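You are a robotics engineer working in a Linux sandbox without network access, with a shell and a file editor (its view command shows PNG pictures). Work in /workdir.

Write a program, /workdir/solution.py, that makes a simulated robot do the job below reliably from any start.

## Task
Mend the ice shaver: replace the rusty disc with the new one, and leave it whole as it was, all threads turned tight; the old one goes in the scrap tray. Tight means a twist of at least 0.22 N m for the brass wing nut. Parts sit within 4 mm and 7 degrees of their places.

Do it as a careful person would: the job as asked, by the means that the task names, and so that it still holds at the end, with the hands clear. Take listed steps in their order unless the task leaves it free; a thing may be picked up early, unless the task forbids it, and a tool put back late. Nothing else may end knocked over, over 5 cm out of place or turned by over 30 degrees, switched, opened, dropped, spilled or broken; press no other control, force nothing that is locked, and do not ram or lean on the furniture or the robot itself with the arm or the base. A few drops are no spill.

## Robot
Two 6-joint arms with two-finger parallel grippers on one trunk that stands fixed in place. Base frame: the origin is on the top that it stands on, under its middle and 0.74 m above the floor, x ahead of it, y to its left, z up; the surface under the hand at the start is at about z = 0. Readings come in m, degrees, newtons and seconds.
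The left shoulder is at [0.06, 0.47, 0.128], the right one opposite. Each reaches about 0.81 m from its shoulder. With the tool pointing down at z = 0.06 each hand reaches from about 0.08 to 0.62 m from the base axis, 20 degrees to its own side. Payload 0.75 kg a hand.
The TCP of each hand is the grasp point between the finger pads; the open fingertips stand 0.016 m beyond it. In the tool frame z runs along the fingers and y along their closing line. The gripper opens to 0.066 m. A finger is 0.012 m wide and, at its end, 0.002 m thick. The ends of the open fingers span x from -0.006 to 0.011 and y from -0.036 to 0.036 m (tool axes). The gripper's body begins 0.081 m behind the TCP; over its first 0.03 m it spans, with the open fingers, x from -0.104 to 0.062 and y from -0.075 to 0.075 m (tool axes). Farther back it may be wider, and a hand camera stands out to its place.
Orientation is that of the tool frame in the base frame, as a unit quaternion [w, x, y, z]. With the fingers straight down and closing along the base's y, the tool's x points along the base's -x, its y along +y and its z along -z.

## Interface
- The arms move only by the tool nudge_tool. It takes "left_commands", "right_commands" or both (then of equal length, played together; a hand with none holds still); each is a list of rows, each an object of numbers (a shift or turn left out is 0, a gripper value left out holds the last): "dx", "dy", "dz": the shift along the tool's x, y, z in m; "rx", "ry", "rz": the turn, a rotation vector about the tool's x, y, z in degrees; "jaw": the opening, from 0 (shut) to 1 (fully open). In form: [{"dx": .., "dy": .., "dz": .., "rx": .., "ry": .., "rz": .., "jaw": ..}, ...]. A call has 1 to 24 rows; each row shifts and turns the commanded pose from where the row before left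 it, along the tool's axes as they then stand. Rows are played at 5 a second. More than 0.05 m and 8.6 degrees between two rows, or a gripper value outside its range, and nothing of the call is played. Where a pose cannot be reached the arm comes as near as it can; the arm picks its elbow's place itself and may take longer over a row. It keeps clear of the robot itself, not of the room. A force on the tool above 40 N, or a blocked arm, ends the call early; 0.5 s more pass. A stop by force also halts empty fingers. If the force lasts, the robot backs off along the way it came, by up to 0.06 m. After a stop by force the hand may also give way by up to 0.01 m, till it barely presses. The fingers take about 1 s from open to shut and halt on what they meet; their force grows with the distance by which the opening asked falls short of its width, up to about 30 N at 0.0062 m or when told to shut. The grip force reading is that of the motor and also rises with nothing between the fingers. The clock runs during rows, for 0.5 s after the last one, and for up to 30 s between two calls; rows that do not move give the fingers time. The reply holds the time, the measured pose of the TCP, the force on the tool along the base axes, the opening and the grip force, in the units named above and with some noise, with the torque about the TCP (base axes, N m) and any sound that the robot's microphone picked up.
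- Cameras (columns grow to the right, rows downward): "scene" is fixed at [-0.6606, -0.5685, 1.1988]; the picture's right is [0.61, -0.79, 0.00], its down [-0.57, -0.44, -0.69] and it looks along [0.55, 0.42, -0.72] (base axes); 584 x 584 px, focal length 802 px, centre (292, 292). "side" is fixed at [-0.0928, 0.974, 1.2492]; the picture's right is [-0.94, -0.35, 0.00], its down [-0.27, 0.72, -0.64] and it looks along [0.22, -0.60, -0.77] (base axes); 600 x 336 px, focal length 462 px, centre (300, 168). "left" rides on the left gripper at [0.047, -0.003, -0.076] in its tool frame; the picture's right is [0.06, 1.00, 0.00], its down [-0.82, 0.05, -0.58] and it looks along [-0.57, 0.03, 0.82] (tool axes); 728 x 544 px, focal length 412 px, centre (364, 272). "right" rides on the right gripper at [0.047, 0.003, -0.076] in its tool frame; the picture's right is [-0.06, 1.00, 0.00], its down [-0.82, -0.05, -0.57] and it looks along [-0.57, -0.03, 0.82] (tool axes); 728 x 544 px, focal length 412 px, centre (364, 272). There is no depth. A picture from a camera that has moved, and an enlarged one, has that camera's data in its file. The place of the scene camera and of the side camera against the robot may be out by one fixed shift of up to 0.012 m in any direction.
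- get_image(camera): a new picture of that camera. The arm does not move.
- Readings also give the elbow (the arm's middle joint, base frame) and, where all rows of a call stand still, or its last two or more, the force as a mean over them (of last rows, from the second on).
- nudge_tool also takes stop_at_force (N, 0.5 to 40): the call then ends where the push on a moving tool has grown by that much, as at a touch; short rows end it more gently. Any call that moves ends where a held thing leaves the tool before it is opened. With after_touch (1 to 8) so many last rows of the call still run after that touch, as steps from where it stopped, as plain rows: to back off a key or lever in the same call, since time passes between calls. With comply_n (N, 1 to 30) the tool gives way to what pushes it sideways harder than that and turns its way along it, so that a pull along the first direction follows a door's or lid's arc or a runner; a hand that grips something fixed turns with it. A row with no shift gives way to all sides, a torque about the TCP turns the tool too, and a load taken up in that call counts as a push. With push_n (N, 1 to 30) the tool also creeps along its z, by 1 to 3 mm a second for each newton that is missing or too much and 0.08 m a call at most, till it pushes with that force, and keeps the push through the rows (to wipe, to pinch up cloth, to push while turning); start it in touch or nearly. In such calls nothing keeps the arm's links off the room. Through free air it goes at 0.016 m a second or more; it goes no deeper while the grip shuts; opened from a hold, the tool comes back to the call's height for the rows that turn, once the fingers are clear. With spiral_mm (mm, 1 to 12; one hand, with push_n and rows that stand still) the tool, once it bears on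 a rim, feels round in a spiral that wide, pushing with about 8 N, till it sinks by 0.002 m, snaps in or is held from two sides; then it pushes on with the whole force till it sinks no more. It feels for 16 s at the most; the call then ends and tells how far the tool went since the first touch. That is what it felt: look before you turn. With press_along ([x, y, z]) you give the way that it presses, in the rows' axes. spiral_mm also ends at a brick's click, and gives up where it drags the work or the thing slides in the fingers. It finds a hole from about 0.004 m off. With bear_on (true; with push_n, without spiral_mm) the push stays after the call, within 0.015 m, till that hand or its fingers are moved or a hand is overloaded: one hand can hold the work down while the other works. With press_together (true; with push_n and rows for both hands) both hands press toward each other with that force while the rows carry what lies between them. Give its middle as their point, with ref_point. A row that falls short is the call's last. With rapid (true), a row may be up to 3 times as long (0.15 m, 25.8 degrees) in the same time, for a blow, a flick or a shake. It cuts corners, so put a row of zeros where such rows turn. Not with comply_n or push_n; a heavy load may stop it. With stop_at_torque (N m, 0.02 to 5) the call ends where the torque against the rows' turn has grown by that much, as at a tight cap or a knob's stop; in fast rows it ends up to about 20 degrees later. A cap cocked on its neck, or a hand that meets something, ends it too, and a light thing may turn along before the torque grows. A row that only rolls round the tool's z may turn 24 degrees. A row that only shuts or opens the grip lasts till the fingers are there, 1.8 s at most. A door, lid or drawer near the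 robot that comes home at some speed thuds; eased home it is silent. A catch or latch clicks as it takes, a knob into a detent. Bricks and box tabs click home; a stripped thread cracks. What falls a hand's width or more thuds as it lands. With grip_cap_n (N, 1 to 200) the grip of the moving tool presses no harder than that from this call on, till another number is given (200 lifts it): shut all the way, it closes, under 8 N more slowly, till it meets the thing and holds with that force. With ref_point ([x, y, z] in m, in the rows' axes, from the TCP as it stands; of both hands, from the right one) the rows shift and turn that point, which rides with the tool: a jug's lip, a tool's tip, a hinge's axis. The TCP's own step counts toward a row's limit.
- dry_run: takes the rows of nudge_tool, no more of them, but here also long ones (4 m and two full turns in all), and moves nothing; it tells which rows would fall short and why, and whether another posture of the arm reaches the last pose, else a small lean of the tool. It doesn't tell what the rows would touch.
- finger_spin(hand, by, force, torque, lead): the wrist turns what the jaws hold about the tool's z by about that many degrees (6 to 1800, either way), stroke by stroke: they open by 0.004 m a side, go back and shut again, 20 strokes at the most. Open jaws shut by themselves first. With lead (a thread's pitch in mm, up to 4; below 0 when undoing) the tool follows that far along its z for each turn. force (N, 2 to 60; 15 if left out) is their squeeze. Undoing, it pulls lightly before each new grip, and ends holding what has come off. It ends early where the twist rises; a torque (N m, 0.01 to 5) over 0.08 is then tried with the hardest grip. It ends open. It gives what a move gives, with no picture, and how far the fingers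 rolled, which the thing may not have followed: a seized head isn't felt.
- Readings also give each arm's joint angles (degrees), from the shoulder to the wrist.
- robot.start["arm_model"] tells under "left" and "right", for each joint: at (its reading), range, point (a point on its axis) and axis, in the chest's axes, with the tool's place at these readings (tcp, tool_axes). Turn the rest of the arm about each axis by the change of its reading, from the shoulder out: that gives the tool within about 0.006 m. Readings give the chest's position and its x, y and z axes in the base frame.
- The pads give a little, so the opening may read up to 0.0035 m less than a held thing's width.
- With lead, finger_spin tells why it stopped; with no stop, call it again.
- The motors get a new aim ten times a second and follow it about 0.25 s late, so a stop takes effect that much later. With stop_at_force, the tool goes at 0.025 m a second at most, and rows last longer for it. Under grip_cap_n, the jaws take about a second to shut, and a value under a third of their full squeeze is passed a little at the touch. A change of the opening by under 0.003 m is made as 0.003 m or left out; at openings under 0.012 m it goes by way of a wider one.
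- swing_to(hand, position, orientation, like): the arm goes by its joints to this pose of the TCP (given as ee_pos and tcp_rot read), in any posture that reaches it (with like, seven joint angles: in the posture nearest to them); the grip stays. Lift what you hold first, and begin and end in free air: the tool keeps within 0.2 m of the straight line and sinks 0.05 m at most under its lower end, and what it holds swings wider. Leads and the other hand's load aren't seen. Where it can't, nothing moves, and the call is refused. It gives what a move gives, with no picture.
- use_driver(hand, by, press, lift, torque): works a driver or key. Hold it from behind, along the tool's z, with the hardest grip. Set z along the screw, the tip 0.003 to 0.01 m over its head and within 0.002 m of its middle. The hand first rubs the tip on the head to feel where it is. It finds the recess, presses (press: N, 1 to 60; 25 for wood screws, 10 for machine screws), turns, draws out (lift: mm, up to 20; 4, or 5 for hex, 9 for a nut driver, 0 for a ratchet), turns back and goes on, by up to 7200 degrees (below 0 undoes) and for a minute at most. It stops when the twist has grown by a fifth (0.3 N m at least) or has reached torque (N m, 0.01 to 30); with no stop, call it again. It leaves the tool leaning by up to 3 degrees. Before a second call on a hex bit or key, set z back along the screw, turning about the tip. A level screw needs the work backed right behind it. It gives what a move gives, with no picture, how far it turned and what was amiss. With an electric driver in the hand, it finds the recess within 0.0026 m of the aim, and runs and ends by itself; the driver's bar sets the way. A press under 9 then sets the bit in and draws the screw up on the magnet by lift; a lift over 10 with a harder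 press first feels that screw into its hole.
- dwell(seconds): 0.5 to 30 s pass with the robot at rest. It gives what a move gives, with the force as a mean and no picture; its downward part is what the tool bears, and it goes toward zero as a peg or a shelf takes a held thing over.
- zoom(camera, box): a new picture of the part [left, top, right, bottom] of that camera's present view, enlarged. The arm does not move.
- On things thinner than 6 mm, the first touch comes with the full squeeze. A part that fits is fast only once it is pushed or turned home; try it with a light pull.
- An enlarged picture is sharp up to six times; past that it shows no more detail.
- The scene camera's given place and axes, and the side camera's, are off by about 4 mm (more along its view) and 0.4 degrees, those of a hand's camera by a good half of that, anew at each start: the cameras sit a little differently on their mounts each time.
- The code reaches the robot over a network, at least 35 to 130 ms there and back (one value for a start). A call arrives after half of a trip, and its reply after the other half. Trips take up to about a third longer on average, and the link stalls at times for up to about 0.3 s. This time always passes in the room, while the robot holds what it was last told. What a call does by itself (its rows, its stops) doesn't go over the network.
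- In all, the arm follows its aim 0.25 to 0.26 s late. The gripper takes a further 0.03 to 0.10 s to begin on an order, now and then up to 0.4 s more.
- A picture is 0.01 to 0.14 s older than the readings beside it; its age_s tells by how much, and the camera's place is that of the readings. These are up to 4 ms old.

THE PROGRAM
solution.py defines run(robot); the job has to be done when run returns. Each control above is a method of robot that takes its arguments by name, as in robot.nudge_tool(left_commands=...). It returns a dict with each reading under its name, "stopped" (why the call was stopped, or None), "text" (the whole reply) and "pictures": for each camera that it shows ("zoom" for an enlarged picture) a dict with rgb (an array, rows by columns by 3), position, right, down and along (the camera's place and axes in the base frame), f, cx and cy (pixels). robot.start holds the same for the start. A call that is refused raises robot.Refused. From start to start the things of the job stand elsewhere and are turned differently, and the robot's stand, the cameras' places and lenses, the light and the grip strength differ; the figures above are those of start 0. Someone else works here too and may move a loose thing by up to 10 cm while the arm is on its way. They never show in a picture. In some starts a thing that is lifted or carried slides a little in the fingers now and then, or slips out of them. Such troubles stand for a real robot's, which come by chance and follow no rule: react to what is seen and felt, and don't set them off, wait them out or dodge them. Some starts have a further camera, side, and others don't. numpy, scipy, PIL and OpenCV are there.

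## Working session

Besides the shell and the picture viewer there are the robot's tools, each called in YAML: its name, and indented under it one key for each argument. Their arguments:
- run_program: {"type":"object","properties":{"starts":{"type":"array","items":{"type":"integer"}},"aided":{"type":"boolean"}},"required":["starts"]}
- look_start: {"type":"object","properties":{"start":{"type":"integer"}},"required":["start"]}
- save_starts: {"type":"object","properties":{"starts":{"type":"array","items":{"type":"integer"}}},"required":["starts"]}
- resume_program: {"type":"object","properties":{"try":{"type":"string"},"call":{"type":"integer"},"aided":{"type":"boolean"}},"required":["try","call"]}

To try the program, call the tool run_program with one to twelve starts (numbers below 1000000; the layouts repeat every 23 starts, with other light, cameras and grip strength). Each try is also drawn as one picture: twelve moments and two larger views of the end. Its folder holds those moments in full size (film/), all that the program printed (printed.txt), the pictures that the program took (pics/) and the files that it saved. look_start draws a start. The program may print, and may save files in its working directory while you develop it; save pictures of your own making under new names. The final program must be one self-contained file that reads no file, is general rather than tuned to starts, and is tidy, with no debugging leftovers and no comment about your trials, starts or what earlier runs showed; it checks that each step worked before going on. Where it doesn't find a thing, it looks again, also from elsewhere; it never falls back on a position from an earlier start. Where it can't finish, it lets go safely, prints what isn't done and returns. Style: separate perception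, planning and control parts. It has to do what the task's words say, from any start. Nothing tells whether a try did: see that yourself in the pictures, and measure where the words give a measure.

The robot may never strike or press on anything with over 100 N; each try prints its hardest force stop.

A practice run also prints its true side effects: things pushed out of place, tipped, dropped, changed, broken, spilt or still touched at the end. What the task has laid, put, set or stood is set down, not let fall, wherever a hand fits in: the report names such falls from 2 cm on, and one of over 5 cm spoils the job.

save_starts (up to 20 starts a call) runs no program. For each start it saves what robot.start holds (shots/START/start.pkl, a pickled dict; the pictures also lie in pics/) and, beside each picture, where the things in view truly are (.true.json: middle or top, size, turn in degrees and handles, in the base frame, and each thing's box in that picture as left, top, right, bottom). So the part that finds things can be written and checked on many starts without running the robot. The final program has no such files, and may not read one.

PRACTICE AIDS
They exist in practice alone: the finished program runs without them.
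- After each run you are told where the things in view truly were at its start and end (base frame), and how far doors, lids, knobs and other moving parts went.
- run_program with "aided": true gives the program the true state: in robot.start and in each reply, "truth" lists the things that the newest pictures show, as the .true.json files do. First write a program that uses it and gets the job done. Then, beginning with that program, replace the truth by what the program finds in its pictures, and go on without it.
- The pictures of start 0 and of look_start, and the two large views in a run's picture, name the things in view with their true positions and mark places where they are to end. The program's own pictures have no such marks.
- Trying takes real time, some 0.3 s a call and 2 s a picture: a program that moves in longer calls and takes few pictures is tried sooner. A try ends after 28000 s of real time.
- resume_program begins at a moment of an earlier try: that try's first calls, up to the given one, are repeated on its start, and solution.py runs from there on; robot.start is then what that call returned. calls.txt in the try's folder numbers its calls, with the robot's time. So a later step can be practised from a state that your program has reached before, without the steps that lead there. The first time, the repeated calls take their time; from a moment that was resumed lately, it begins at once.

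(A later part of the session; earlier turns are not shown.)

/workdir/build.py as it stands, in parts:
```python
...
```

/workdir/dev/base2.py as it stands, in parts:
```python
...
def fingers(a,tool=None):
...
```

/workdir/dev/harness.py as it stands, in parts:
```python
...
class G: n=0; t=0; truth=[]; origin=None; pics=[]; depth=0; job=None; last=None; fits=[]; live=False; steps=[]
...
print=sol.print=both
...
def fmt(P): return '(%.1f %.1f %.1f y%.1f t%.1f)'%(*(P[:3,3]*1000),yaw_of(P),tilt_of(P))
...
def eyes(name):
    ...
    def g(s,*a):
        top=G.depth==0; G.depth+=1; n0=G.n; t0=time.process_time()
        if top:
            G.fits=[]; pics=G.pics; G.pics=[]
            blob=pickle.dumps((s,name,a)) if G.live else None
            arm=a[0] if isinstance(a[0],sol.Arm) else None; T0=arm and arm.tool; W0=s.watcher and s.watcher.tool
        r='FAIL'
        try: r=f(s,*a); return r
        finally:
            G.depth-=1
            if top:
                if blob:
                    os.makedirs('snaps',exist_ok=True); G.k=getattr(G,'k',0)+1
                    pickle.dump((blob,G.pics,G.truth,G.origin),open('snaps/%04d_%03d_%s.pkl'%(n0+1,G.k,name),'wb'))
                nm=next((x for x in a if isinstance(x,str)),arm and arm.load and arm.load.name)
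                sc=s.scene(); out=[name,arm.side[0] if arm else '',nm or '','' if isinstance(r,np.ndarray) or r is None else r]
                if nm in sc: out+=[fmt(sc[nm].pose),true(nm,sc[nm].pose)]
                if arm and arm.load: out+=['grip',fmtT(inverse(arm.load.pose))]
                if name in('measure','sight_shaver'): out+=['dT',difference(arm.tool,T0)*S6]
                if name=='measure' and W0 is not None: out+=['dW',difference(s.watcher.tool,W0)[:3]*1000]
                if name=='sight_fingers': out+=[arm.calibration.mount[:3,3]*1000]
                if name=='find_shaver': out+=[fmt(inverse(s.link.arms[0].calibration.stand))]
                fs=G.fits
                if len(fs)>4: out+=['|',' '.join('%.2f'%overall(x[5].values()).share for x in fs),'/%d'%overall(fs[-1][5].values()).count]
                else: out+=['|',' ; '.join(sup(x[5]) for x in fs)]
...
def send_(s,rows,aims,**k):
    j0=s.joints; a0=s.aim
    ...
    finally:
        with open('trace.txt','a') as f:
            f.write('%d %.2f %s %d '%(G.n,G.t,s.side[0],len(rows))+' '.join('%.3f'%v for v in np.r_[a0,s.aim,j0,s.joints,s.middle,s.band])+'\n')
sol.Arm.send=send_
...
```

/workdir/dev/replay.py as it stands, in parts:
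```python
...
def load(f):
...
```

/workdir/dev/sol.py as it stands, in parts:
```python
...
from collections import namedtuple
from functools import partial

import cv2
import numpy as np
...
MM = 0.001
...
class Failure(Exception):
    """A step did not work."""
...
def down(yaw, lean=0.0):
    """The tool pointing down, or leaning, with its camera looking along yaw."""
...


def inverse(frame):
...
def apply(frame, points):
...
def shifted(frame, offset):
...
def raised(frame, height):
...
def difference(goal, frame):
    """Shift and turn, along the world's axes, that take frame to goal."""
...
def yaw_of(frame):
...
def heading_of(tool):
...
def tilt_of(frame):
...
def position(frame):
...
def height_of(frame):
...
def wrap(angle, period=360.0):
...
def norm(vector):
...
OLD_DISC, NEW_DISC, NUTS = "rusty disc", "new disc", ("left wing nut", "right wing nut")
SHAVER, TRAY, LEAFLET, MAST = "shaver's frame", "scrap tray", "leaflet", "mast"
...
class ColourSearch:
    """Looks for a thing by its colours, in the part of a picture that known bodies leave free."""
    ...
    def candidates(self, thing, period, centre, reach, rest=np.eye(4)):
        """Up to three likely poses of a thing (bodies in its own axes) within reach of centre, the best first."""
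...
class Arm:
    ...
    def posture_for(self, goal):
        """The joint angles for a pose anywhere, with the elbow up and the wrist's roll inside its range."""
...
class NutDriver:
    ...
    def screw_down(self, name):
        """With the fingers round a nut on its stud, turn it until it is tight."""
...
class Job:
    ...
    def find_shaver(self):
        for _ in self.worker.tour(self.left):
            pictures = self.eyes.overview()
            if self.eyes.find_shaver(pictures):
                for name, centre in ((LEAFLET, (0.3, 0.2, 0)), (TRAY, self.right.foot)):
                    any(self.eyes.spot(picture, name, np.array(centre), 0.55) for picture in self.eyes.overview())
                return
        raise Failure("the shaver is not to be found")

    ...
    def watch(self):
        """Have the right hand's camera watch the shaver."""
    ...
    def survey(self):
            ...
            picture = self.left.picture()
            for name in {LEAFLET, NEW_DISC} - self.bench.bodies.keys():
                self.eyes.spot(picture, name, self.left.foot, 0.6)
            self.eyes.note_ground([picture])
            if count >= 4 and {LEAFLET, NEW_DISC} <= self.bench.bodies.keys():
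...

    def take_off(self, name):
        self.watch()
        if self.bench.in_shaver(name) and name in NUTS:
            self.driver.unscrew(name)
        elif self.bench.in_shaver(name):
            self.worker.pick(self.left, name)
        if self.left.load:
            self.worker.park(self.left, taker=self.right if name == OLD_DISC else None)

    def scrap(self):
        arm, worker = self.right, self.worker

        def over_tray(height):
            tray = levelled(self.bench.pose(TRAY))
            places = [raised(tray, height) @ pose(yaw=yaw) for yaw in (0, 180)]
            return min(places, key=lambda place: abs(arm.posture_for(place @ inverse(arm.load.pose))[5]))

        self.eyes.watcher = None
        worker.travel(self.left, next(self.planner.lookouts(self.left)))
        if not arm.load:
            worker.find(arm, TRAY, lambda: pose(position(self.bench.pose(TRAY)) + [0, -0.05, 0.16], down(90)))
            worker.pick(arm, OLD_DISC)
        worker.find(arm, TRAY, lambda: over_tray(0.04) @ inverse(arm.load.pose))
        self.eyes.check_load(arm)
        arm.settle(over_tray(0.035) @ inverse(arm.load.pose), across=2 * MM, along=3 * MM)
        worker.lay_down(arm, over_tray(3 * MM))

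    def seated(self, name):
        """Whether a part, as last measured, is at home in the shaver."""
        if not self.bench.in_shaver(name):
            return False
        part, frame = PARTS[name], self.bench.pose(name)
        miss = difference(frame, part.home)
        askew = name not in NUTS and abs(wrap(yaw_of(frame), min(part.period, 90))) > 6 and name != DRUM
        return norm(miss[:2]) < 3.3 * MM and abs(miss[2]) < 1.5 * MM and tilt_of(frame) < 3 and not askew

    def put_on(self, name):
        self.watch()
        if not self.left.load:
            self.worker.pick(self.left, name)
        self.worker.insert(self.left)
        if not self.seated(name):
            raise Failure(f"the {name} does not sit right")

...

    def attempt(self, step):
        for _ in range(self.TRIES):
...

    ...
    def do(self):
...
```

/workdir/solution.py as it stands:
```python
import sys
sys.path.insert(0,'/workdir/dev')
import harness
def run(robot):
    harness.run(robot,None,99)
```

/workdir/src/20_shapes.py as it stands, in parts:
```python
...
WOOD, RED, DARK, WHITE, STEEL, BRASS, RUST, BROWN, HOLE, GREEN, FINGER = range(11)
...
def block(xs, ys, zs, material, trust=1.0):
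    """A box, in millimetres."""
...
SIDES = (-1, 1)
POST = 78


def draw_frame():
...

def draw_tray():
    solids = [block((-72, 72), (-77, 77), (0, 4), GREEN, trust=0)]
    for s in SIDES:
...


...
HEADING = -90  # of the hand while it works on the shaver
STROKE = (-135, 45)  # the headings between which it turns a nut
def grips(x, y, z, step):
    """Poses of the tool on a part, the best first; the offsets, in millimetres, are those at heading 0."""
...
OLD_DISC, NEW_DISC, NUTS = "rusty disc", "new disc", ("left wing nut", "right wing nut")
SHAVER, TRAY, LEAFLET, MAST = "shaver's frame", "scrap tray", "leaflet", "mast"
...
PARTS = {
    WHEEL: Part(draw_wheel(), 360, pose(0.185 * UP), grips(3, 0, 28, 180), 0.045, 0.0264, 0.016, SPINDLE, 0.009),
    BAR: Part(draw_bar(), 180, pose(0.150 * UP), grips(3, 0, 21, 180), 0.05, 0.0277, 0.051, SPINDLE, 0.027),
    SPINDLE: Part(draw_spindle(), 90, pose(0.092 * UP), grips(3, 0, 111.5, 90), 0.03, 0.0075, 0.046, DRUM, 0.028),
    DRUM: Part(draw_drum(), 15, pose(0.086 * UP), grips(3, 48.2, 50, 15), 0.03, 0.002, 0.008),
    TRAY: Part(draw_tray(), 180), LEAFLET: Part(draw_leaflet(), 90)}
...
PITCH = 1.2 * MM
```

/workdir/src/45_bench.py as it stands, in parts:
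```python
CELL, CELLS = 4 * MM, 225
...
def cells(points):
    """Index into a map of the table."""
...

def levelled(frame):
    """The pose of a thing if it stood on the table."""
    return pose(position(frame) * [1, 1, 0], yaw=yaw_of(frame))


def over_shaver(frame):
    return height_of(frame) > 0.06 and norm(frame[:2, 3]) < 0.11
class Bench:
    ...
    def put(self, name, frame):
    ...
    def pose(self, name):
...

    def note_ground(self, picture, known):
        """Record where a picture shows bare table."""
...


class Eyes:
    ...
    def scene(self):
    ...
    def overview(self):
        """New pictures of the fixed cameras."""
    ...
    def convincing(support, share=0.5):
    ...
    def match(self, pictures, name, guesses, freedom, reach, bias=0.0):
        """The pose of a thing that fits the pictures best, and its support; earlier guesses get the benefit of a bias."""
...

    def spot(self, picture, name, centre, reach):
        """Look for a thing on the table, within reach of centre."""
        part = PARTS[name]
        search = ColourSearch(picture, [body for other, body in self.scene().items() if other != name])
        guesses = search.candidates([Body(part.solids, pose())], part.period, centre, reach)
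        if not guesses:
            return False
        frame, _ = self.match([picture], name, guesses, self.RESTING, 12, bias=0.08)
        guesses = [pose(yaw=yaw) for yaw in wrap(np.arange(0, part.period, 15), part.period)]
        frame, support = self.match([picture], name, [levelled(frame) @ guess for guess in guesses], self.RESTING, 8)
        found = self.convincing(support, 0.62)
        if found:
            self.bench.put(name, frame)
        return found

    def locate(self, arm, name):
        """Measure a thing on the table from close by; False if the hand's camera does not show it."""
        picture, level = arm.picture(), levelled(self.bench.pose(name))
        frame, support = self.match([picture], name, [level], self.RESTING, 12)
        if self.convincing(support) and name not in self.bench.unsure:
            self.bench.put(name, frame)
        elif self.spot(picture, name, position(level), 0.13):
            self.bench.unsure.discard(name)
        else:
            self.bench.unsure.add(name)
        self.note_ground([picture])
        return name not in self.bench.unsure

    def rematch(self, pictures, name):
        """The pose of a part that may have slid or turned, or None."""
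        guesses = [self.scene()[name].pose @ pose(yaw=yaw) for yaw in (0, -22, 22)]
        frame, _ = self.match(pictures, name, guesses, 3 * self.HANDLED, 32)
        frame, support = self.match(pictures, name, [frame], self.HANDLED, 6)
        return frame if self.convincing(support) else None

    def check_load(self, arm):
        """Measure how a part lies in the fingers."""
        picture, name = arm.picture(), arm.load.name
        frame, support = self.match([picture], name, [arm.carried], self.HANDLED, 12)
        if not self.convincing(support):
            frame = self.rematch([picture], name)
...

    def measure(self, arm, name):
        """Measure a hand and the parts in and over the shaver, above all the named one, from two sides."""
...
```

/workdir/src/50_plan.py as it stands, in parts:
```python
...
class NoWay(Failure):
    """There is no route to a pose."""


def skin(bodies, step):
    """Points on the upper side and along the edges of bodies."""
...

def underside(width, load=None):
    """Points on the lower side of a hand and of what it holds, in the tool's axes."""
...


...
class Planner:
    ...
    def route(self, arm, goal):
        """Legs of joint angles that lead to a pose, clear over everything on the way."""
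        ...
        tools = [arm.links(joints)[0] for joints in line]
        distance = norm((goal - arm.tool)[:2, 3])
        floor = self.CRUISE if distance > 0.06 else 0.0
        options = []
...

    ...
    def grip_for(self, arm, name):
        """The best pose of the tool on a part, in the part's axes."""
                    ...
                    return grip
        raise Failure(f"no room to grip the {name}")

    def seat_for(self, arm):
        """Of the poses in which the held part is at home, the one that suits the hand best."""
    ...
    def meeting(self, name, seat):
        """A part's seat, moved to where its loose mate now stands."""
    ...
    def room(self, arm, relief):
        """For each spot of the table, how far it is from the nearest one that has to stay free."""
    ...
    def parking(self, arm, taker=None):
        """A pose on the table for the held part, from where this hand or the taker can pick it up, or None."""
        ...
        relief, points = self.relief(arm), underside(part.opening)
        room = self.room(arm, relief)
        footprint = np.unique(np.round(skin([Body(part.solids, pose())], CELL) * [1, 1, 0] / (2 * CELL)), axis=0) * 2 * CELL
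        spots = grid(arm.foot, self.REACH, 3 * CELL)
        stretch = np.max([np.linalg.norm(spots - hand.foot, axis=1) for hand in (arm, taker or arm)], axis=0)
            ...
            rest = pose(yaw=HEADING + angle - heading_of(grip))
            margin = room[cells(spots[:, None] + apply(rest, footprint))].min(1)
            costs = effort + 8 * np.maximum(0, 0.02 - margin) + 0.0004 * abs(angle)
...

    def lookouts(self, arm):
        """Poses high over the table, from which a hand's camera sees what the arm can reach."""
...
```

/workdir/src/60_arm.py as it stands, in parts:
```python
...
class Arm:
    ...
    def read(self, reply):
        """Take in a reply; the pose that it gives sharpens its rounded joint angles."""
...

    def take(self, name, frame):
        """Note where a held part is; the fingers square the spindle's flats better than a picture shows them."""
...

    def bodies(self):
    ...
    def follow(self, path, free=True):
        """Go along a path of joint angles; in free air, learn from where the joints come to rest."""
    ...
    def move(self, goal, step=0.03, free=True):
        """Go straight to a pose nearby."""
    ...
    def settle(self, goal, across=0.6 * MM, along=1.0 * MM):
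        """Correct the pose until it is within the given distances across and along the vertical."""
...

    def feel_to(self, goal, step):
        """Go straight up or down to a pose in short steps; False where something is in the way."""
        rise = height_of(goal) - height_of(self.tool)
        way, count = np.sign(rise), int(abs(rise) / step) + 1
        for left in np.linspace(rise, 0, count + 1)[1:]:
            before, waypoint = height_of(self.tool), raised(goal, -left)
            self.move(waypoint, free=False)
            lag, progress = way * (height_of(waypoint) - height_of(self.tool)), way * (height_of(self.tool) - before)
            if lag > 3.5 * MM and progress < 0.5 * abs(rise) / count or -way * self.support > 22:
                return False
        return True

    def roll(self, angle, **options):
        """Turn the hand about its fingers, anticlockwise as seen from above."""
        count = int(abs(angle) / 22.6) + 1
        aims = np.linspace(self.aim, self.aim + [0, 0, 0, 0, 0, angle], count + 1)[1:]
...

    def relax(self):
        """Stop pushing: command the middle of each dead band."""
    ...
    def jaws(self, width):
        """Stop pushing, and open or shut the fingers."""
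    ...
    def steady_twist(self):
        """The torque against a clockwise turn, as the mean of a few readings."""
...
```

```bash
cd /workdir && cp -r src /tmp/src_022 && python3 - <<'EOF'
import re
def sub(path, old, new, count=1):
    s=open(path).read()
    assert s.count(old)>=1, (path, old[:60])
    assert count!=1 or s.count(old)==1, (path,'multi',old[:60])
    open(path,'w').write(s.replace(old,new))
A='src/60_arm.py'; W='src/70_worker.py'; J='src/80_job.py'; B='src/45_bench.py'; P='src/50_plan.py'; S='src/20_shapes.py'
s=open(A).read()
a=s.index('    def feel_to'); b=s.index('    def roll')
s=s[:a]+'''    def feel_to(self, goal, step):
        """Go straight up or down to a pose in short steps; False where something is in the way."""
        rise = height_of(goal) - height_of(self.tool)
        count, stall = int(abs(rise) / step) + 1, 0.0
        for left in np.linspace(rise, 0, count + 1)[1:]:
            before = height_of(self.tool)
            self.move(raised(goal, -left), free=False)
            shortfall = 1 - (height_of(self.tool) - before) * count / rise
            stall = stall + shortfall * abs(rise) / count if shortfall > 0.4 else 0.0
            push = self.support if rise < 0 else -self.support - 8
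            if push > 14 or stall > (3 * MM if push > 6.5 else 8 * MM):
                return False
        return True

'''+s[b:]
s=s.replace('''    def take(self, name, frame):''','''    def grips(self, name):
        """Whether the jaws stand at a part's width."""
        return abs(self.width - PARTS[name].width) < min(4 * MM, 0.6 * PARTS[name].width)

    def take(self, name, frame):''')
open(A,'w').write(s)

# bench
sub(B,'''def levelled(frame):
    """The pose of a thing if it stood on the table."""
    return pose(position(frame) * [1, 1, 0], yaw=yaw_of(frame))


''','')
sub(B,'''    def note_ground(self, picture, known):''','''    def in_tray(self, frame):
        return TRAY in self.bodies and (np.abs(apply(inverse(self.pose(TRAY)), position(frame))[:2]) < 0.035).all()

    def resting(self, name, frame):
        """The pose of a thing if it stood upright on what is under it."""
        height = TRAY_FLOOR if name != TRAY and self.in_tray(frame) else 0.0
        return pose([*frame[:2, 3], height], yaw=yaw_of(frame))

    def note_ground(self, picture, known):''')
s=open(B).read()
a=s.index('    def spot('); b=s.index('    def measure(')
s=s[:a]+'''    def spot(self, picture, name, centre, reach):
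        """The pose of a thing that stands within reach of centre, or None."""
        part = PARTS[name]
        search = ColourSearch(picture, [body for other, body in self.scene().items() if other not in (name, TRAY)])
        guesses = search.candidates([Body(part.solids, pose())], part.period, centre, reach)
        if not guesses:
            return None
        frame, _ = self.match([picture], name, guesses, self.RESTING, 12, bias=0.08)
        guesses = [self.bench.resting(name, frame) @ pose(yaw=yaw)
                   for yaw in wrap(np.arange(0, part.period, 15), part.period)]
        frame, support = self.match([picture], name, guesses, self.RESTING, 8)
        return frame if self.convincing(support, 0.62) else None

    def discover(self, pictures, name, centre):
        """Look for a thing that has not been seen yet."""
        for picture in pictures:
            frame = None if name in self.bench.bodies else self.spot(picture, name, centre, 0.6)
            if frame is not None:
                self.bench.put(name, frame)

    def locate(self, arm, name):
        """Measure a thing on the table from close by; False if the hand's camera does not show it."""
        picture, level = arm.picture(), self.bench.resting(name, self.bench.pose(name))
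        frame, support = self.match([picture], name, [level], self.RESTING, 12)
        if name in self.bench.unsure or not self.convincing(support):
            frame = self.spot(picture, name, position(level), 0.13)
        if frame is None:
            self.bench.unsure.add(name)
        else:
            self.bench.unsure.discard(name)
            self.bench.put(name, frame)
        self.note_ground([picture])
        return frame is not None

    def rematch(self, pictures, name):
        """The pose of a part that may have slid or turned, or None."""
        guesses = [self.scene()[name].pose @ pose(yaw=yaw) for yaw in (0, -22, 22)]
        frame, _ = self.match(pictures, name, guesses, 3 * self.HANDLED, 32)
        frame, support = self.match(pictures, name, [frame], self.HANDLED, 6)
        return frame if self.convincing(support) else None

    def check_load(self, arm):
        """Measure how a part lies in the fingers; False if the picture does not tell."""
        picture, name = arm.picture(), arm.load.name
        frame, support = self.match([picture], name, [arm.carried], self.HANDLED, 12)
        if not self.convincing(support):
            frame = self.rematch([picture], name)
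        if frame is not None:
            arm.take(name, frame)
            self.note_ground([picture])
        return frame is not None

'''+s[b:]
open(B,'w').write(s)
sub(S,'''def draw_tray():
    solids = [block((-72, 72), (-77, 77), (0, 4), GREEN, trust=0)]''','''def draw_tray():
    solids = [block((-72, 72), (-77, 77), (0, TRAY_FLOOR / MM), GREEN, trust=0)]''')
sub(S,'''POST = 78
''','''POST = 78
TRAY_FLOOR = 4 * MM
''')
sub(S,"grips(3, 0, 21, 180), 0.05","grips(3, 0, 19.5, 180), 0.05")
sub(P,'''        distance = norm((goal - arm.tool)[:2, 3])
        floor = self.CRUISE if distance > 0.06 else 0.0''','''        floor = self.CRUISE if norm((goal - arm.tool)[:2, 3]) > 0.06 or np.abs(end - start)[5] > 40 else 0.0''')
sub(P,'''raise Failure(f"no room to grip the {name}")''','''raise NoWay(f"no room to grip the {name}")''')
sub(P,'''    """There is no route to a pose."""''','''    """A hand cannot get to where it is wanted."""''')
sub(P,'''def underside(''','''def footprint(name):
    """Points on the table under a part, in its own axes."""
    points = skin([Body(PARTS[name].solids, pose())], CELL) * [1, 1, 0]
    return np.unique(np.round(points / (2 * CELL)), axis=0) * 2 * CELL


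def underside(''')
sub(P,'''        room = self.room(arm, relief)
        footprint = np.unique(np.round(skin([Body(part.solids, pose())], CELL) * [1, 1, 0] / (2 * CELL)), axis=0) * 2 * CELL
''','''        room, under = self.room(arm, relief), footprint(arm.load.name)
''')
sub(P,"apply(rest, footprint)","apply(rest, under)")
sub(P,'''    def lookouts(self, arm):''','''    def still_free(self, name, place):
        """Whether the latest pictures leave room for a part at a place."""
        return self.bench.bare[cells(apply(place, footprint(name)))].mean() > 0.97

    def lookouts(self, arm):''')
EOF
cat > src/70_worker.py <<'EOF'


class Worker:
    """The handling of parts: each skill looks before it acts, and checks what it did."""

    HOVER, CLOSE = 0.09, 0.03
    MARGIN = 5.5 * MM  # a part is lined up this far above what it has to meet
    FEELERS = np.array([(0, 0, 0), (0, 0, 0), (0, 1, 0), (0, -1, 0), (1, 0, 0), (-1, 0, 0)]) * 0.8 * MM

    def __init__(self, bench, eyes, planner):
        self.bench, self.eyes, self.planner = bench, eyes, planner

    def travel(self, arm, goal):
        if norm((goal - arm.tool)[:2, 3]) > 0.1:
            arm.anchor = np.eye(4)
        for leg in self.planner.route(arm, goal):
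            arm.follow(leg)
        if arm.load and not arm.grips(arm.load.name):
            raise Failure(f"the {arm.load.name} has slipped out")

    def visits(self, arm, goals):
        """Pause at each of the poses to which there is a clear way."""
        for goal in goals:
            try:
                self.travel(arm, goal)
            except NoWay:
                continue
            yield

    def tour(self, arm):
        """Pause where the hand is, and then at the lookouts."""
        yield
        yield from self.visits(arm, self.planner.lookouts(arm))

    def leads(self, arm, name):
        """Pause each time the bench has a likely place for a thing; keep the first if none proves right."""
        known = [self.bench.pose(name)] if name in self.bench.bodies else []
        tried = []
        if known:
            yield
        areas = [(position(frame), 0.15) for frame in known] + [(arm.foot, 0.6)]
        for _ in self.tour(arm):
            for (centre, reach), picture in product(areas, [arm.picture(), *self.eyes.overview()]):
                frame = self.eyes.spot(picture, name, centre, reach)
                if frame is not None and all(norm(position(frame) - place) > 0.02 for place in tried):
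                    tried.append(position(frame))
                    self.bench.put(name, frame)
                    self.bench.unsure.add(name)
                    yield
                    self.bench.bodies.pop(name)
                    for frame in known:
                        self.bench.put(name, frame)

    def find(self, arm, name, view):
        """Measure a thing on the table from the pose that view() gives; search for it if it is not there."""
        for _ in self.leads(arm, name):
            try:
                self.travel(arm, view())
            except NoWay:
                if name not in self.bench.unsure:
                    raise
                continue
            if self.eyes.locate(arm, name):
                return
        raise Failure(f"the {name} is not to be found")

    def look(self, arm, name):
        """Measure a part that is at rest; one that slipped and is not in the shaver counts as lost."""
        if not self.bench.in_shaver(name):
            if not self.eyes.locate(arm, name):
                raise Failure(f"the {name} is not where it was")
            return
        try:
            self.eyes.measure(arm, name)
        except Failure:
            if name in self.bench.unsure:
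                del self.bench.bodies[name]
            raise
        self.bench.unsure.discard(name)

    def over(self, arm, name, height):
        """The pose of the tool at a height over its grip on a part."""
        return raised(self.bench.pose(name) @ self.planner.grip_for(arm, name), height)

    def hover(self, arm, name):
        """Find a part on the table and stop over it."""
        self.find(arm, name, lambda: self.over(arm, name, self.HOVER))

    def straddle(self, arm, name):
        """Bring the open fingers round a part."""
        arm.jaws(PARTS[name].opening)
        if not self.bench.in_shaver(name):
            self.hover(arm, name)
        for _ in range(4):
            self.travel(arm, self.over(arm, name, self.CLOSE))
            self.look(arm, name)
            goal = self.over(arm, name, 0)
            miss = difference(raised(goal, self.CLOSE), arm.tool)
            if norm(miss[:2]) < 0.01 and norm(miss[3:]) < 15:
                arm.settle(raised(goal, self.CLOSE - 4 * MM), across=1.2 * MM, along=2 * MM)
                if not arm.feel_to(raised(goal, 2 * MM), 8 * MM):
                    raise Failure(f"the fingers met something at the {name}")
                return arm.settle(goal)
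        raise Failure(f"the {name} does not stay in its place")

    @staticmethod
    def close_on(arm, name):
        arm.jaws(0)
        if not arm.grips(name):
            raise Failure(f"the fingers did not close on the {name} as they should")

    def lift(self, arm, name):
        """Lift the gripped part clear, and see how it lies in the fingers."""
        in_shaver = self.bench.in_shaver(name)
        arm.take(name, self.bench.bodies.pop(name).pose)
        if in_shaver:
            rise = height_of(PARTS[name].home) + PARTS[name].entry + 0.012 - height_of(arm.carried)
            try:
                arm.move(raised(arm.tool, rise), step=3 * MM)
            except Stopped:
                if arm.grips(name):
                    self.release(arm)
                raise
            self.eyes.measure(arm, name)
        else:
            arm.move(raised(arm.tool, 0.05), step=0.012)
            if not self.eyes.check_load(arm):
                raise Failure(f"the {name} is not seen in the fingers")

    def pick(self, arm, name):
        """Get a new grip on a part, wherever it is."""
        if arm.load:
            self.park(arm)
        self.straddle(arm, name)
        self.close_on(arm, name)
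        self.lift(arm, name)

    def release(self, arm):
        """Let go of a part that has come to rest, and draw the hand up."""
        name = arm.load.name
        self.bench.put(name, arm.carried)
        arm.load = None
        arm.jaws(PARTS[name].opening)
        arm.move(raised(arm.tool, 0.045), step=0.009)

    def lay_down(self, arm, place, doubt=0.0):
        """Lower the held part, which may hang lower than is thought by doubt, till it touches down; let go."""
        name = arm.load.name

        def tool(height):
            return raised(place, height) @ inverse(arm.load.pose)

        arm.move(tool(0.012 + doubt), step=0.012)
        arm.settle(tool(0.008 + doubt), across=2 * MM, along=2 * MM)
        touched = not arm.feel_to(tool(-0.016), 2.5 * MM)
        if not touched or height_of(arm.carried) > height_of(place) + 5 * MM + doubt:
            raise Failure(f"the {name} did not touch down where it should")
        self.release(arm)
        self.look(arm, name)

    def park(self, arm, taker=None):
        """Lay the held part on a free spot of the table."""
        for _ in self.tour(arm):
            doubt = 0.0 if self.eyes.check_load(arm) else 0.05
            place = self.planner.parking(arm, taker)
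            if place is not None:
                self.travel(arm, raised(place, 0.05 + doubt) @ inverse(arm.load.pose))
                doubt = 0.0 if self.eyes.check_load(arm) else 0.04
                if self.planner.still_free(arm.load.name, place):
                    return self.lay_down(arm, place, doubt)
        raise Failure(f"no room on the table for the {arm.load.name}")

    def line_up(self, arm, tool):
        """Bring the held part exactly to the pose of the tool that tool() gives for its grip."""
        name = arm.load.name
        arm.settle(tool())
        self.eyes.measure(arm, name)
        offset, tilt = norm(arm.load.pose[:2, 3]), 180 - tilt_of(arm.load.pose)
        if tilt > 12 or name in NUTS and (offset > 1.8 * MM or tilt > 4):
            raise Failure(f"the {name} lies askew in the fingers")
        arm.settle(tool(), across=0.4 * MM)

    def lower_in(self, arm, seat, top, bottom):
        """Line the held part up at one height over a seat, and ease it down to another."""
        name = arm.load.name

        def tool(height, feeler):
            return shifted(raised(seat, height), feeler) @ inverse(arm.load.pose)

        for feeler in self.FEELERS:
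            self.line_up(arm, partial(tool, top, feeler))
            arm.feel_to(tool(bottom or -8 * MM, feeler), 2 * MM)
            arm.relax()
            height = height_of(self.eyes.measure(arm, name)) - height_of(seat)
            if height < bottom + (3 * MM if bottom else 1.5 * MM):
                return
            arm.move(raised(arm.tool, top - height), step=5 * MM, free=False)
        raise Failure(f"the {name} does not go in")

    def insert(self, arm):
        """Put the held part in its place in the shaver."""
        name = arm.load.name
        part, seat = PARTS[name], self.planner.seat_for(arm)
        self.travel(arm, raised(seat, part.entry + 0.02) @ inverse(arm.load.pose))
        self.eyes.measure(arm, name)
        if part.mate:
            self.lower_in(arm, self.planner.meeting(name, seat), part.entry + self.MARGIN, part.gate)
        self.lower_in(arm, seat, part.gate or part.entry + self.MARGIN, 0)
        self.release(arm)
        self.eyes.measure(arm, name)

    def back_off(self, arm):
        """Stop pushing, take note of a part that has slipped out, and draw the hand up."""
        arm.relax()
        if arm.load and not arm.grips(arm.load.name):
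            name, frame = arm.load.name, arm.carried
            arm.load = None
            self.bench.put(name, PARTS[name].home if over_shaver(frame) else self.bench.resting(name, frame))
            self.bench.unsure.add(name)
        if not arm.load and arm.width < 0.03:
            arm.jaws(arm.width + 0.025)
        if height_of(arm.tool) < (0.25 if over_shaver(arm.tool) else 0.09):
            arm.feel_to(raised(arm.tool, 0.04), 0.01)


class NutDriver:
    """Turns the wing nuts, half a turn at a stroke."""

    PLAY = 22  # a nut lags by this much, until its wings bear on the fingers
    PAD = 2.5 * MM  # the middle of the pads lies this far off the axis of the wrist
    SNUG, TIGHT = 0.13, 0.37  # N m; well above the 0.22 asked for, as the reading is rough

    def __init__(self, worker, arm):
        self.worker, self.arm = worker, arm
        self.bench, self.eyes = worker.bench, worker.eyes

    def rise(self, name):
        """How far a nut stands above its seat."""
        return height_of(self.bench.pose(name)) - height_of(PARTS[name].home)

    @staticmethod
    def on_stud(name, rise, heading):
        """The pose of the tool on a nut."""
        return raised(PARTS[name].home, rise) @ pose(yaw=heading - HEADING) @ PARTS[name].grips[0]

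    def turn(self, name, angle, **options):
        """Turn the gripped nut, and keep track of where that takes it."""
        arm, start = self.arm, self.arm.joints[5]
        try:
            arm.roll(angle, **options)
        finally:
            rise = max(0.0, self.rise(name) + PITCH * (arm.joints[5] - start) / 360)
            yaw = heading_of(arm.tool) - HEADING - np.sign(angle) * self.PLAY
            self.bench.put(name, raised(PARTS[name].home, rise) @ pose(yaw=yaw))

    def wind_back(self, name, heading, look, offset=0.0):
        """Open the fingers and bring them to where the next stroke begins."""
        arm = self.arm
        arm.jaws(PARTS[name].opening)
        arm.roll(heading - heading_of(arm.tool))
        if look:
            self.eyes.measure(arm, name)
        arm.settle(self.on_stud(name, self.rise(name), heading) @ pose((-offset, 0, 0)))

    def yields(self):
        """Whether the gripped nut follows a light pull."""
        arm = self.arm
        arm.relax()
        start = arm.tool
        for pull in np.arange(2, 11, 1.5) * MM:
            arm.move(raised(start, pull), free=False)
            if arm.support < -11:
                return False
            if height_of(arm.tool) > height_of(start) + 2 * MM:
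                return True
        return False

    def unscrew(self, name):
        """Take a nut off its stud; it stays in the fingers."""
        arm = self.arm
        self.worker.straddle(arm, name)
        for stroke in range(24):
            self.worker.close_on(arm, name)
            self.turn(name, STROKE[1] - heading_of(arm.tool))
            if self.rise(name) > PARTS[name].entry - 1.5 * MM and self.yields():
                return self.worker.lift(arm, name)
            self.wind_back(name, STROKE[0], look=stroke % 4 == 0)
        raise Failure(f"the {name} does not come off")

    def start_thread(self):
        """Set the held nut on its stud and turn it until the thread has caught."""
        arm, name = self.arm, self.arm.load.name
        entry = PARTS[name].entry

        def tool(rise, feeler):
            upright = self.on_stud(name, rise, STROKE[1])
            return shifted(upright, position(raised(PARTS[name].home, rise) - upright @ arm.load.pose) + feeler)

        self.worker.travel(arm, tool(entry + 0.02, 0))
        self.eyes.measure(arm, name)
        for feeler in self.worker.FEELERS:
            self.worker.line_up(arm, partial(tool, entry + self.worker.MARGIN, feeler))
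            arm.feel_to(tool(entry - 0.01, feeler), 1.5 * MM)
            arm.roll(STROKE[0] - STROKE[1], stop_at_torque=self.TIGHT)
            frame = arm.carried
            if not self.yields():
                self.bench.put(name, frame)
                arm.load = None
                return
            arm.move(raised(arm.tool, 5 * MM))
            arm.roll(STROKE[1] - STROKE[0])
        raise Failure(f"the thread of the {name} does not catch")

    def fast_stroke(self, name):
        """One stroke while the nut runs free; False if it met resistance."""
        self.worker.close_on(self.arm, name)
        try:
            self.turn(name, STROKE[0] - heading_of(self.arm.tool), stop_at_torque=0.2)
        except Stopped:
            return False
        return True

    def slow_stroke(self, name, end, wanted):
        """Turn in small steps, to a heading at the most; True once the twist is the wanted one."""
        arm = self.arm
        arm.roll(6)
        arm.roll(-6)
        idle = arm.steady_twist()
        self.worker.close_on(arm, name)
        start = arm.tool
        for _ in range(60):
            self.turn(name, -4 if arm.twist - idle > 0.08 else -8)
            if arm.twist - idle > wanted and arm.steady_twist() - idle > wanted:
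                return True
            if wrap(heading_of(arm.tool) - end + 90) < 90 or norm(position(arm.tool - start)) > 3 * MM:
                break
        return False

    def run_down(self, name):
        """With the fingers round a nut on its stud, turn it until it is snug."""
        free = True
        for stroke in range(24):
            self.wind_back(name, STROKE[1], look=stroke % 4 == 0 or self.rise(name) < 1.5 * PITCH)
            if free and self.rise(name) > 0.9 * PITCH:
                free = self.fast_stroke(name)
            elif self.slow_stroke(name, STROKE[0], self.SNUG):
                return
        raise Failure(f"the {name} does not run down")

    def tighten(self, name):
        """Turn a snug nut tight, with its body in the middle of the pads, and let go."""
        arm = self.arm
        for wanted in np.array([1, 1, 0.9, 0.8, 0.75]) * self.TIGHT:
            heading = STROKE[1] - (STROKE[1] - heading_of(arm.tool) - 12) % 180
            self.wind_back(name, heading, look=True, offset=self.PAD)
            if self.slow_stroke(name, heading - 55, wanted):
                arm.take(name, self.bench.bodies.pop(name).pose)
                self.worker.release(arm)
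                return self.eyes.measure(arm, name)
        raise Failure(f"the {name} does not get tight")
EOF
```

```text
(no output)
```

```bash
cd /workdir && python3 - <<'EOF'
W='src/70_worker.py'; J='src/80_job.py'
s=open(W).read()
a=s.index('class NutDriver')
s=s[:a]+'''class NutDriver:
    """Turns the wing nuts, half a turn at a stroke."""

    UNDO, DO_UP = 1, -1
    PLAY = 22  # a nut lags by this much, until its wings bear on the fingers
    PAD = 2.5 * MM  # the middle of the pads lies this far off the axis of the wrist
    SNUG, TIGHT = 0.13, 0.37  # N m; well above the 0.22 asked for, as the reading is rough

    def __init__(self, worker, arm):
        self.worker, self.arm = worker, arm
        self.bench, self.eyes = worker.bench, worker.eyes

    @property
    def heading(self):
        """The hand's heading, without a jump near the strokes."""
        return np.mean(STROKE) + wrap(heading_of(self.arm.tool) - np.mean(STROKE))

    def rise(self, name):
        """How far a nut stands above its seat."""
        return height_of(self.bench.pose(name)) - height_of(PARTS[name].home)

    @staticmethod
    def on_stud(name, rise, heading):
        """The pose of the tool on a nut."""
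        return raised(PARTS[name].home, rise) @ pose(yaw=heading - HEADING) @ PARTS[name].grips[0]

    def turn(self, name, angle, **options):
        """Turn the gripped nut, and keep track of where that takes it."""
        start = self.heading
        try:
            self.arm.roll(angle, **options)
        finally:
            rise = max(0.0, self.rise(name) + PITCH * (self.heading - start) / 360)
            yaw = self.heading - HEADING - np.sign(angle) * self.PLAY
            self.bench.put(name, raised(PARTS[name].home, rise) @ pose(yaw=yaw))

    def wind_back(self, name, way, look, slack=3, offset=0.0):
        """Open the fingers and bring them to where a stroke begins, with some slack before the wings bear."""
        arm = self.arm

        def start(near):
            return near + wrap(yaw_of(self.bench.pose(name)) + HEADING + way * (self.PLAY - slack) - near, 180)

        arm.jaws(PARTS[name].opening)
        arm.roll(start(np.mean(STROKE) - 30 * way) - self.heading)
        if look:
            self.eyes.measure(arm, name)
        arm.settle(self.on_stud(name, self.rise(name), start(self.heading)) @ pose((-offset, 0, 0)))

    def yields(self):
        """Whether the gripped nut follows a light pull."""
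        arm = self.arm
        arm.relax()
        start = arm.tool
        for pull in np.arange(2, 11, 1.5) * MM:
            arm.move(raised(start, pull), free=False)
            if arm.support < -11:
                return False
            if height_of(arm.tool) > height_of(start) + 2 * MM:
                return True
        return False

    def unscrew(self, name):
        """Take a nut off its stud; it stays in the fingers."""
        self.worker.straddle(self.arm, name)
        for stroke in range(24):
            self.worker.close_on(self.arm, name)
            self.turn(name, STROKE[1] - self.heading)
            if self.rise(name) > PARTS[name].entry - 1.5 * MM and self.yields():
                return self.worker.lift(self.arm, name)
            self.wind_back(name, self.UNDO, look=stroke % 4 == 0)
        raise Failure(f"the {name} does not come off")

    def start_thread(self):
        """Set the held nut on its stud and turn it until the thread has caught."""
        arm, name = self.arm, self.arm.load.name
        entry = PARTS[name].entry

        def tool(rise, feeler):
            upright = self.on_stud(name, rise, STROKE[1])
            return shifted(upright, position(raised(PARTS[name].home, rise) - upright @ arm.load.pose) + feeler)

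        self.worker.travel(arm, tool(entry + 0.02, 0))
        self.eyes.measure(arm, name)
        for feeler in self.worker.FEELERS:
            self.worker.line_up(arm, partial(tool, entry + self.worker.MARGIN, feeler))
            arm.feel_to(tool(entry - 0.01, feeler), 1.5 * MM)
            arm.roll(STROKE[0] - STROKE[1], stop_at_torque=0.2)
            frame = arm.carried
            if not self.yields():
                self.bench.put(name, frame)
                arm.load = None
                return
            arm.move(raised(arm.tool, 6 * MM))
            arm.roll(STROKE[1] - STROKE[0])
        raise Failure(f"the thread of the {name} does not catch")

    def fast_stroke(self, name):
        """One stroke while the nut runs free; False if it met resistance."""
        self.worker.close_on(self.arm, name)
        try:
            self.turn(name, STROKE[0] - self.heading, stop_at_torque=0.2)
        except Stopped:
            return False
        return True

    def slow_stroke(self, name, end, wanted):
        """Turn in small steps, to a heading at the most; True once the twist is the wanted one."""
        arm = self.arm
        arm.roll(6)
        arm.roll(-6)
        idle = arm.steady_twist()
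        self.worker.close_on(arm, name)
        start = position(arm.tool)
        while self.heading > end and norm(position(arm.tool) - start) < 3 * MM:
            self.turn(name, -4 if arm.twist - idle > 0.08 else -9)
            if arm.twist - idle > wanted and arm.steady_twist() - idle > wanted:
                return True
        return False

    def run_down(self, name):
        """With the fingers round a nut on its stud, turn it until it is snug."""
        free = True
        for stroke in range(24):
            self.wind_back(name, self.DO_UP, look=stroke % 4 == 0 or self.rise(name) < 1.5 * PITCH)
            if free and self.rise(name) > 0.9 * PITCH:
                free = self.fast_stroke(name)
            elif self.slow_stroke(name, STROKE[0], self.SNUG):
                return
        raise Failure(f"the {name} does not run down")

    def tighten(self, name):
        """Turn a snug nut tight, with its body in the middle of the pads, and let go."""
        arm = self.arm
        for share in (1, 1, 0.9, 0.8, 0.75):
            self.wind_back(name, self.DO_UP, look=True, slack=10, offset=self.PAD)
            if self.slow_stroke(name, self.heading - 55, share * self.TIGHT):
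                arm.take(name, self.bench.bodies.pop(name).pose)
                self.worker.release(arm)
                return self.eyes.measure(arm, name)
        raise Failure(f"the {name} does not get tight")
'''
open(W,'w').write(s)

s=open(J).read()
def rep(old,new):
    global s
    assert s.count(old)==1,old[:50]
    s=s.replace(old,new)
rep('''                for name, centre in ((LEAFLET, (0.3, 0.2, 0)), (TRAY, self.right.foot)):
                    any(self.eyes.spot(picture, name, np.array(centre), 0.55) for picture in self.eyes.overview())
                return''','''                pictures = self.eyes.overview()
                self.eyes.discover(pictures, LEAFLET, np.array([0.3, 0.2, 0]))
                self.eyes.discover(pictures, TRAY, self.right.foot)
                return''')
rep('''            for name in {LEAFLET, NEW_DISC} - self.bench.bodies.keys():
                self.eyes.spot(picture, name, self.left.foot, 0.6)
''','''            for name in LEAFLET, NEW_DISC:
                self.eyes.discover([picture], name, self.left.foot)
''')
a=s.index('    def take_off'); b=s.index('    def seated')
s=s[:a]+'''    def take_off(self, name):
        self.watch()
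        if self.bench.in_shaver(name) and name in NUTS:
            self.driver.unscrew(name)
        elif self.bench.in_shaver(name):
            self.worker.pick(self.left, name)
        elif not self.left.load:
            self.worker.hover(self.left, name)
        if self.left.load:
            self.worker.park(self.left, taker=self.right if name == OLD_DISC else None)

    def fetch_old_disc(self):
        """Have the right hand take the old disc; the left lays it nearer if need be."""
        self.worker.travel(self.left, next(self.planner.lookouts(self.left)))
        try:
            self.worker.pick(self.right, OLD_DISC)
        except NoWay:
            self.worker.travel(self.right, WATCH)
            self.worker.pick(self.left, OLD_DISC)
            self.worker.park(self.left, taker=self.right)
            raise

    def scrap(self):
        arm, worker, bench = self.right, self.worker, self.bench

        def binned():
            return OLD_DISC in bench.bodies and bench.in_tray(bench.pose(OLD_DISC))

        def over_tray(height):
            places = [raised(bench.resting(TRAY, bench.pose(TRAY)), height) @ pose(yaw=yaw) for yaw in (0, 180)]
            return min(places, key=lambda place: abs(arm.posture_for(place @ inverse(arm.load.pose))[5]))

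        self.eyes.watcher = None
        if not arm.load:
            worker.find(arm, TRAY, lambda: pose(position(bench.pose(TRAY)) + [0, -0.05, 0.16], down(90)))
            if binned() and self.eyes.locate(arm, OLD_DISC) and binned():
                return
            self.fetch_old_disc()
        worker.find(arm, TRAY, lambda: over_tray(0.045) @ inverse(arm.load.pose))
        self.eyes.check_load(arm)
        arm.settle(over_tray(0.035) @ inverse(arm.load.pose), across=2 * MM, along=3 * MM)
        worker.lay_down(arm, over_tray(TRAY_FLOOR))
        if not binned():
            raise Failure(f"the {OLD_DISC} does not lie in the {TRAY}")

'''+s[b:]
rep('''        if not self.left.load:
            self.worker.pick(self.left, name)
        self.worker.insert(self.left)''','''        self.worker.pick(self.left, name)
        self.worker.insert(self.left)''')
rep('''            if not self.left.load:
                self.worker.pick(self.left, name)
            self.driver.start_thread()
        self.driver.screw_down(name)
        if not self.seated(name):''','''            self.worker.pick(self.left, name)
            self.driver.start_thread()
        self.driver.run_down(name)
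        self.driver.tighten(name)
        if not self.seated(name):''')
rep("tilt_of(frame) < 3 and","tilt_of(frame) < 4 and")
a=s.index('    def attempt'); b=s.index('    def do(')
s=s[:a]+'''    def attempt(self, step, afresh=False):
        for _ in range(self.TRIES):
            try:
                if afresh:
                    self.back_off()
                step()
                return True
            except Failure as failure:
                print(f"    {failure}")
                afresh = True
        return False

    def give_up(self):
        """Lay down whatever the hands hold, and draw them clear."""
        for arm in self.link.arms:
            self.attempt(lambda: arm.load and self.worker.park(arm), afresh=True)

'''+s[b:]
open(J,'w').write(s)
H='src/00_head.py'
s=open(H).read(); rep("from functools import partial\n","from functools import partial\nfrom itertools import product\n"); open(H,'w').write(s)
D='dev/harness.py'
s=open(D).read()
rep("np.r_[a0,s.aim,j0,s.joints,s.middle,s.band])","np.r_[a0,s.aim,j0,s.joints,s.middle,s.band,G.last[s.side+'_force'],G.last[s.side+'_wrist_torque']])+' '+(s.load.name.replace(' ','_') if s.load else '-')")
rep("'' if isinstance(r,np.ndarray) or r is None else r]","(fmt(r) if name=='spot' else '') if isinstance(r,np.ndarray) else '' if r is None else r]")
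open(D,'w').write(s)
EOF
grep -n "levelled\|holds(" src/*.py; python3 build.py dev - 99 && python3 -m pyflakes dev/sol.py
```

```text
2085 lines
python3.13: No module named pyflakes
```

```bash
cd /workdir && python3 - <<'EOF'
J='src/80_job.py'
s=open(J).read()
s=s.replace('''        self.worker.travel(self.left, next(self.planner.lookouts(self.left)))
        try:
            self.worker.pick(self.right''','''        try:
            self.worker.pick(self.right''')
s=s.replace('''        self.eyes.watcher = None
        if not arm.load:''','''        self.eyes.watcher = None
        worker.travel(self.left, next(self.planner.lookouts(self.left)))
        if not arm.load:''')
open(J,'w').write(s)
EOF
cat > dev/lint.py <<'EOF'
import ast,symtable,builtins,re,collections
src=open('/workdir/dev/sol.py').read(); tree=ast.parse(src); top=symtable.symtable(src,'s','exec')
defined={s.get_name() for s in top.get_symbols() if s.is_assigned() or s.is_imported() or s.is_namespace()}|set(dir(builtins))
def walk(t):
    for s in t.get_symbols():
        if s.is_global() and s.get_name() not in defined: print('undefined',s.get_name(),'in',t.get_name())
        if t.get_type()=='function' and s.is_local() and not s.is_referenced() and s.get_name()[0] not in '_.' and s.get_name()!='self' and not any(s.get_name() in [x.get_name() for x in c.get_symbols() if x.is_free()] for c in t.get_children()): print('unused local',s.get_name(),'in',t.get_name())
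    for c in t.get_children(): walk(c)
walk(top)
words=collections.Counter(re.findall(r'[A-Za-z_]\w*',src))
attrs={n.attr for n in ast.walk(tree) if isinstance(n,ast.Attribute)}
for n in ast.walk(tree):
    if isinstance(n,(ast.FunctionDef,ast.ClassDef)) and words[n.name]<2: print('unused',n.name)
for n in defined-set(dir(builtins)):
    if words[n]<2: print('unused',n)
meths={n.name for n in ast.walk(tree) if isinstance(n,ast.FunctionDef)}|{n.attr for n in ast.walk(tree) if isinstance(n,ast.Attribute) and isinstance(n.ctx,ast.Store)}|{n.id for n in ast.walk(tree) if isinstance(n,ast.Name) and isinstance(n.ctx,ast.Store)}
for n in ast.walk(tree):
    if isinstance(n,ast.Attribute) and n.attr not in meths and ast.unparse(n.value).split('.')[-1] in('self','arm','worker','eyes','bench','planner','driver','left','right','calibration','link'): print('no attr',ast.unparse(n))
print('long lines:',[i+1 for i,l in enumerate(src.split('\n')) if len(l)>120])
EOF
python3 build.py dev - 99; python3 dev/lint.py
```

```text
2085 lines
unused local eye in edges
unused local sx in edges
unused local sy in edges
unused local ys in box
unused local zs in box
unused local blade in draw_disc
unused local wing in draw_nut
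unused local s in draw_nut
unused local side in draw_finger
unused local half in prism
unused local knob in draw_limbs
unused local x in grips
unused local y in grips
unused local z in grips
unused local owner in fit
unused local found in fit
unused local expected in fit
unused local frame in placed
unused local thing in scan
unused local detail in scan
unused local middle in scan
unused local width in hand_bodies
unused local bias in match
unused local without in relief
unused local floor in route
unused local bulge in route
unused local height in over_tray
long lines: [267, 357, 386, 393, 788, 836, 1023, 1426]
```

```bash
cd /workdir && sed -i "/unused local/d" dev/lint.py
```

```text
(no output)
```

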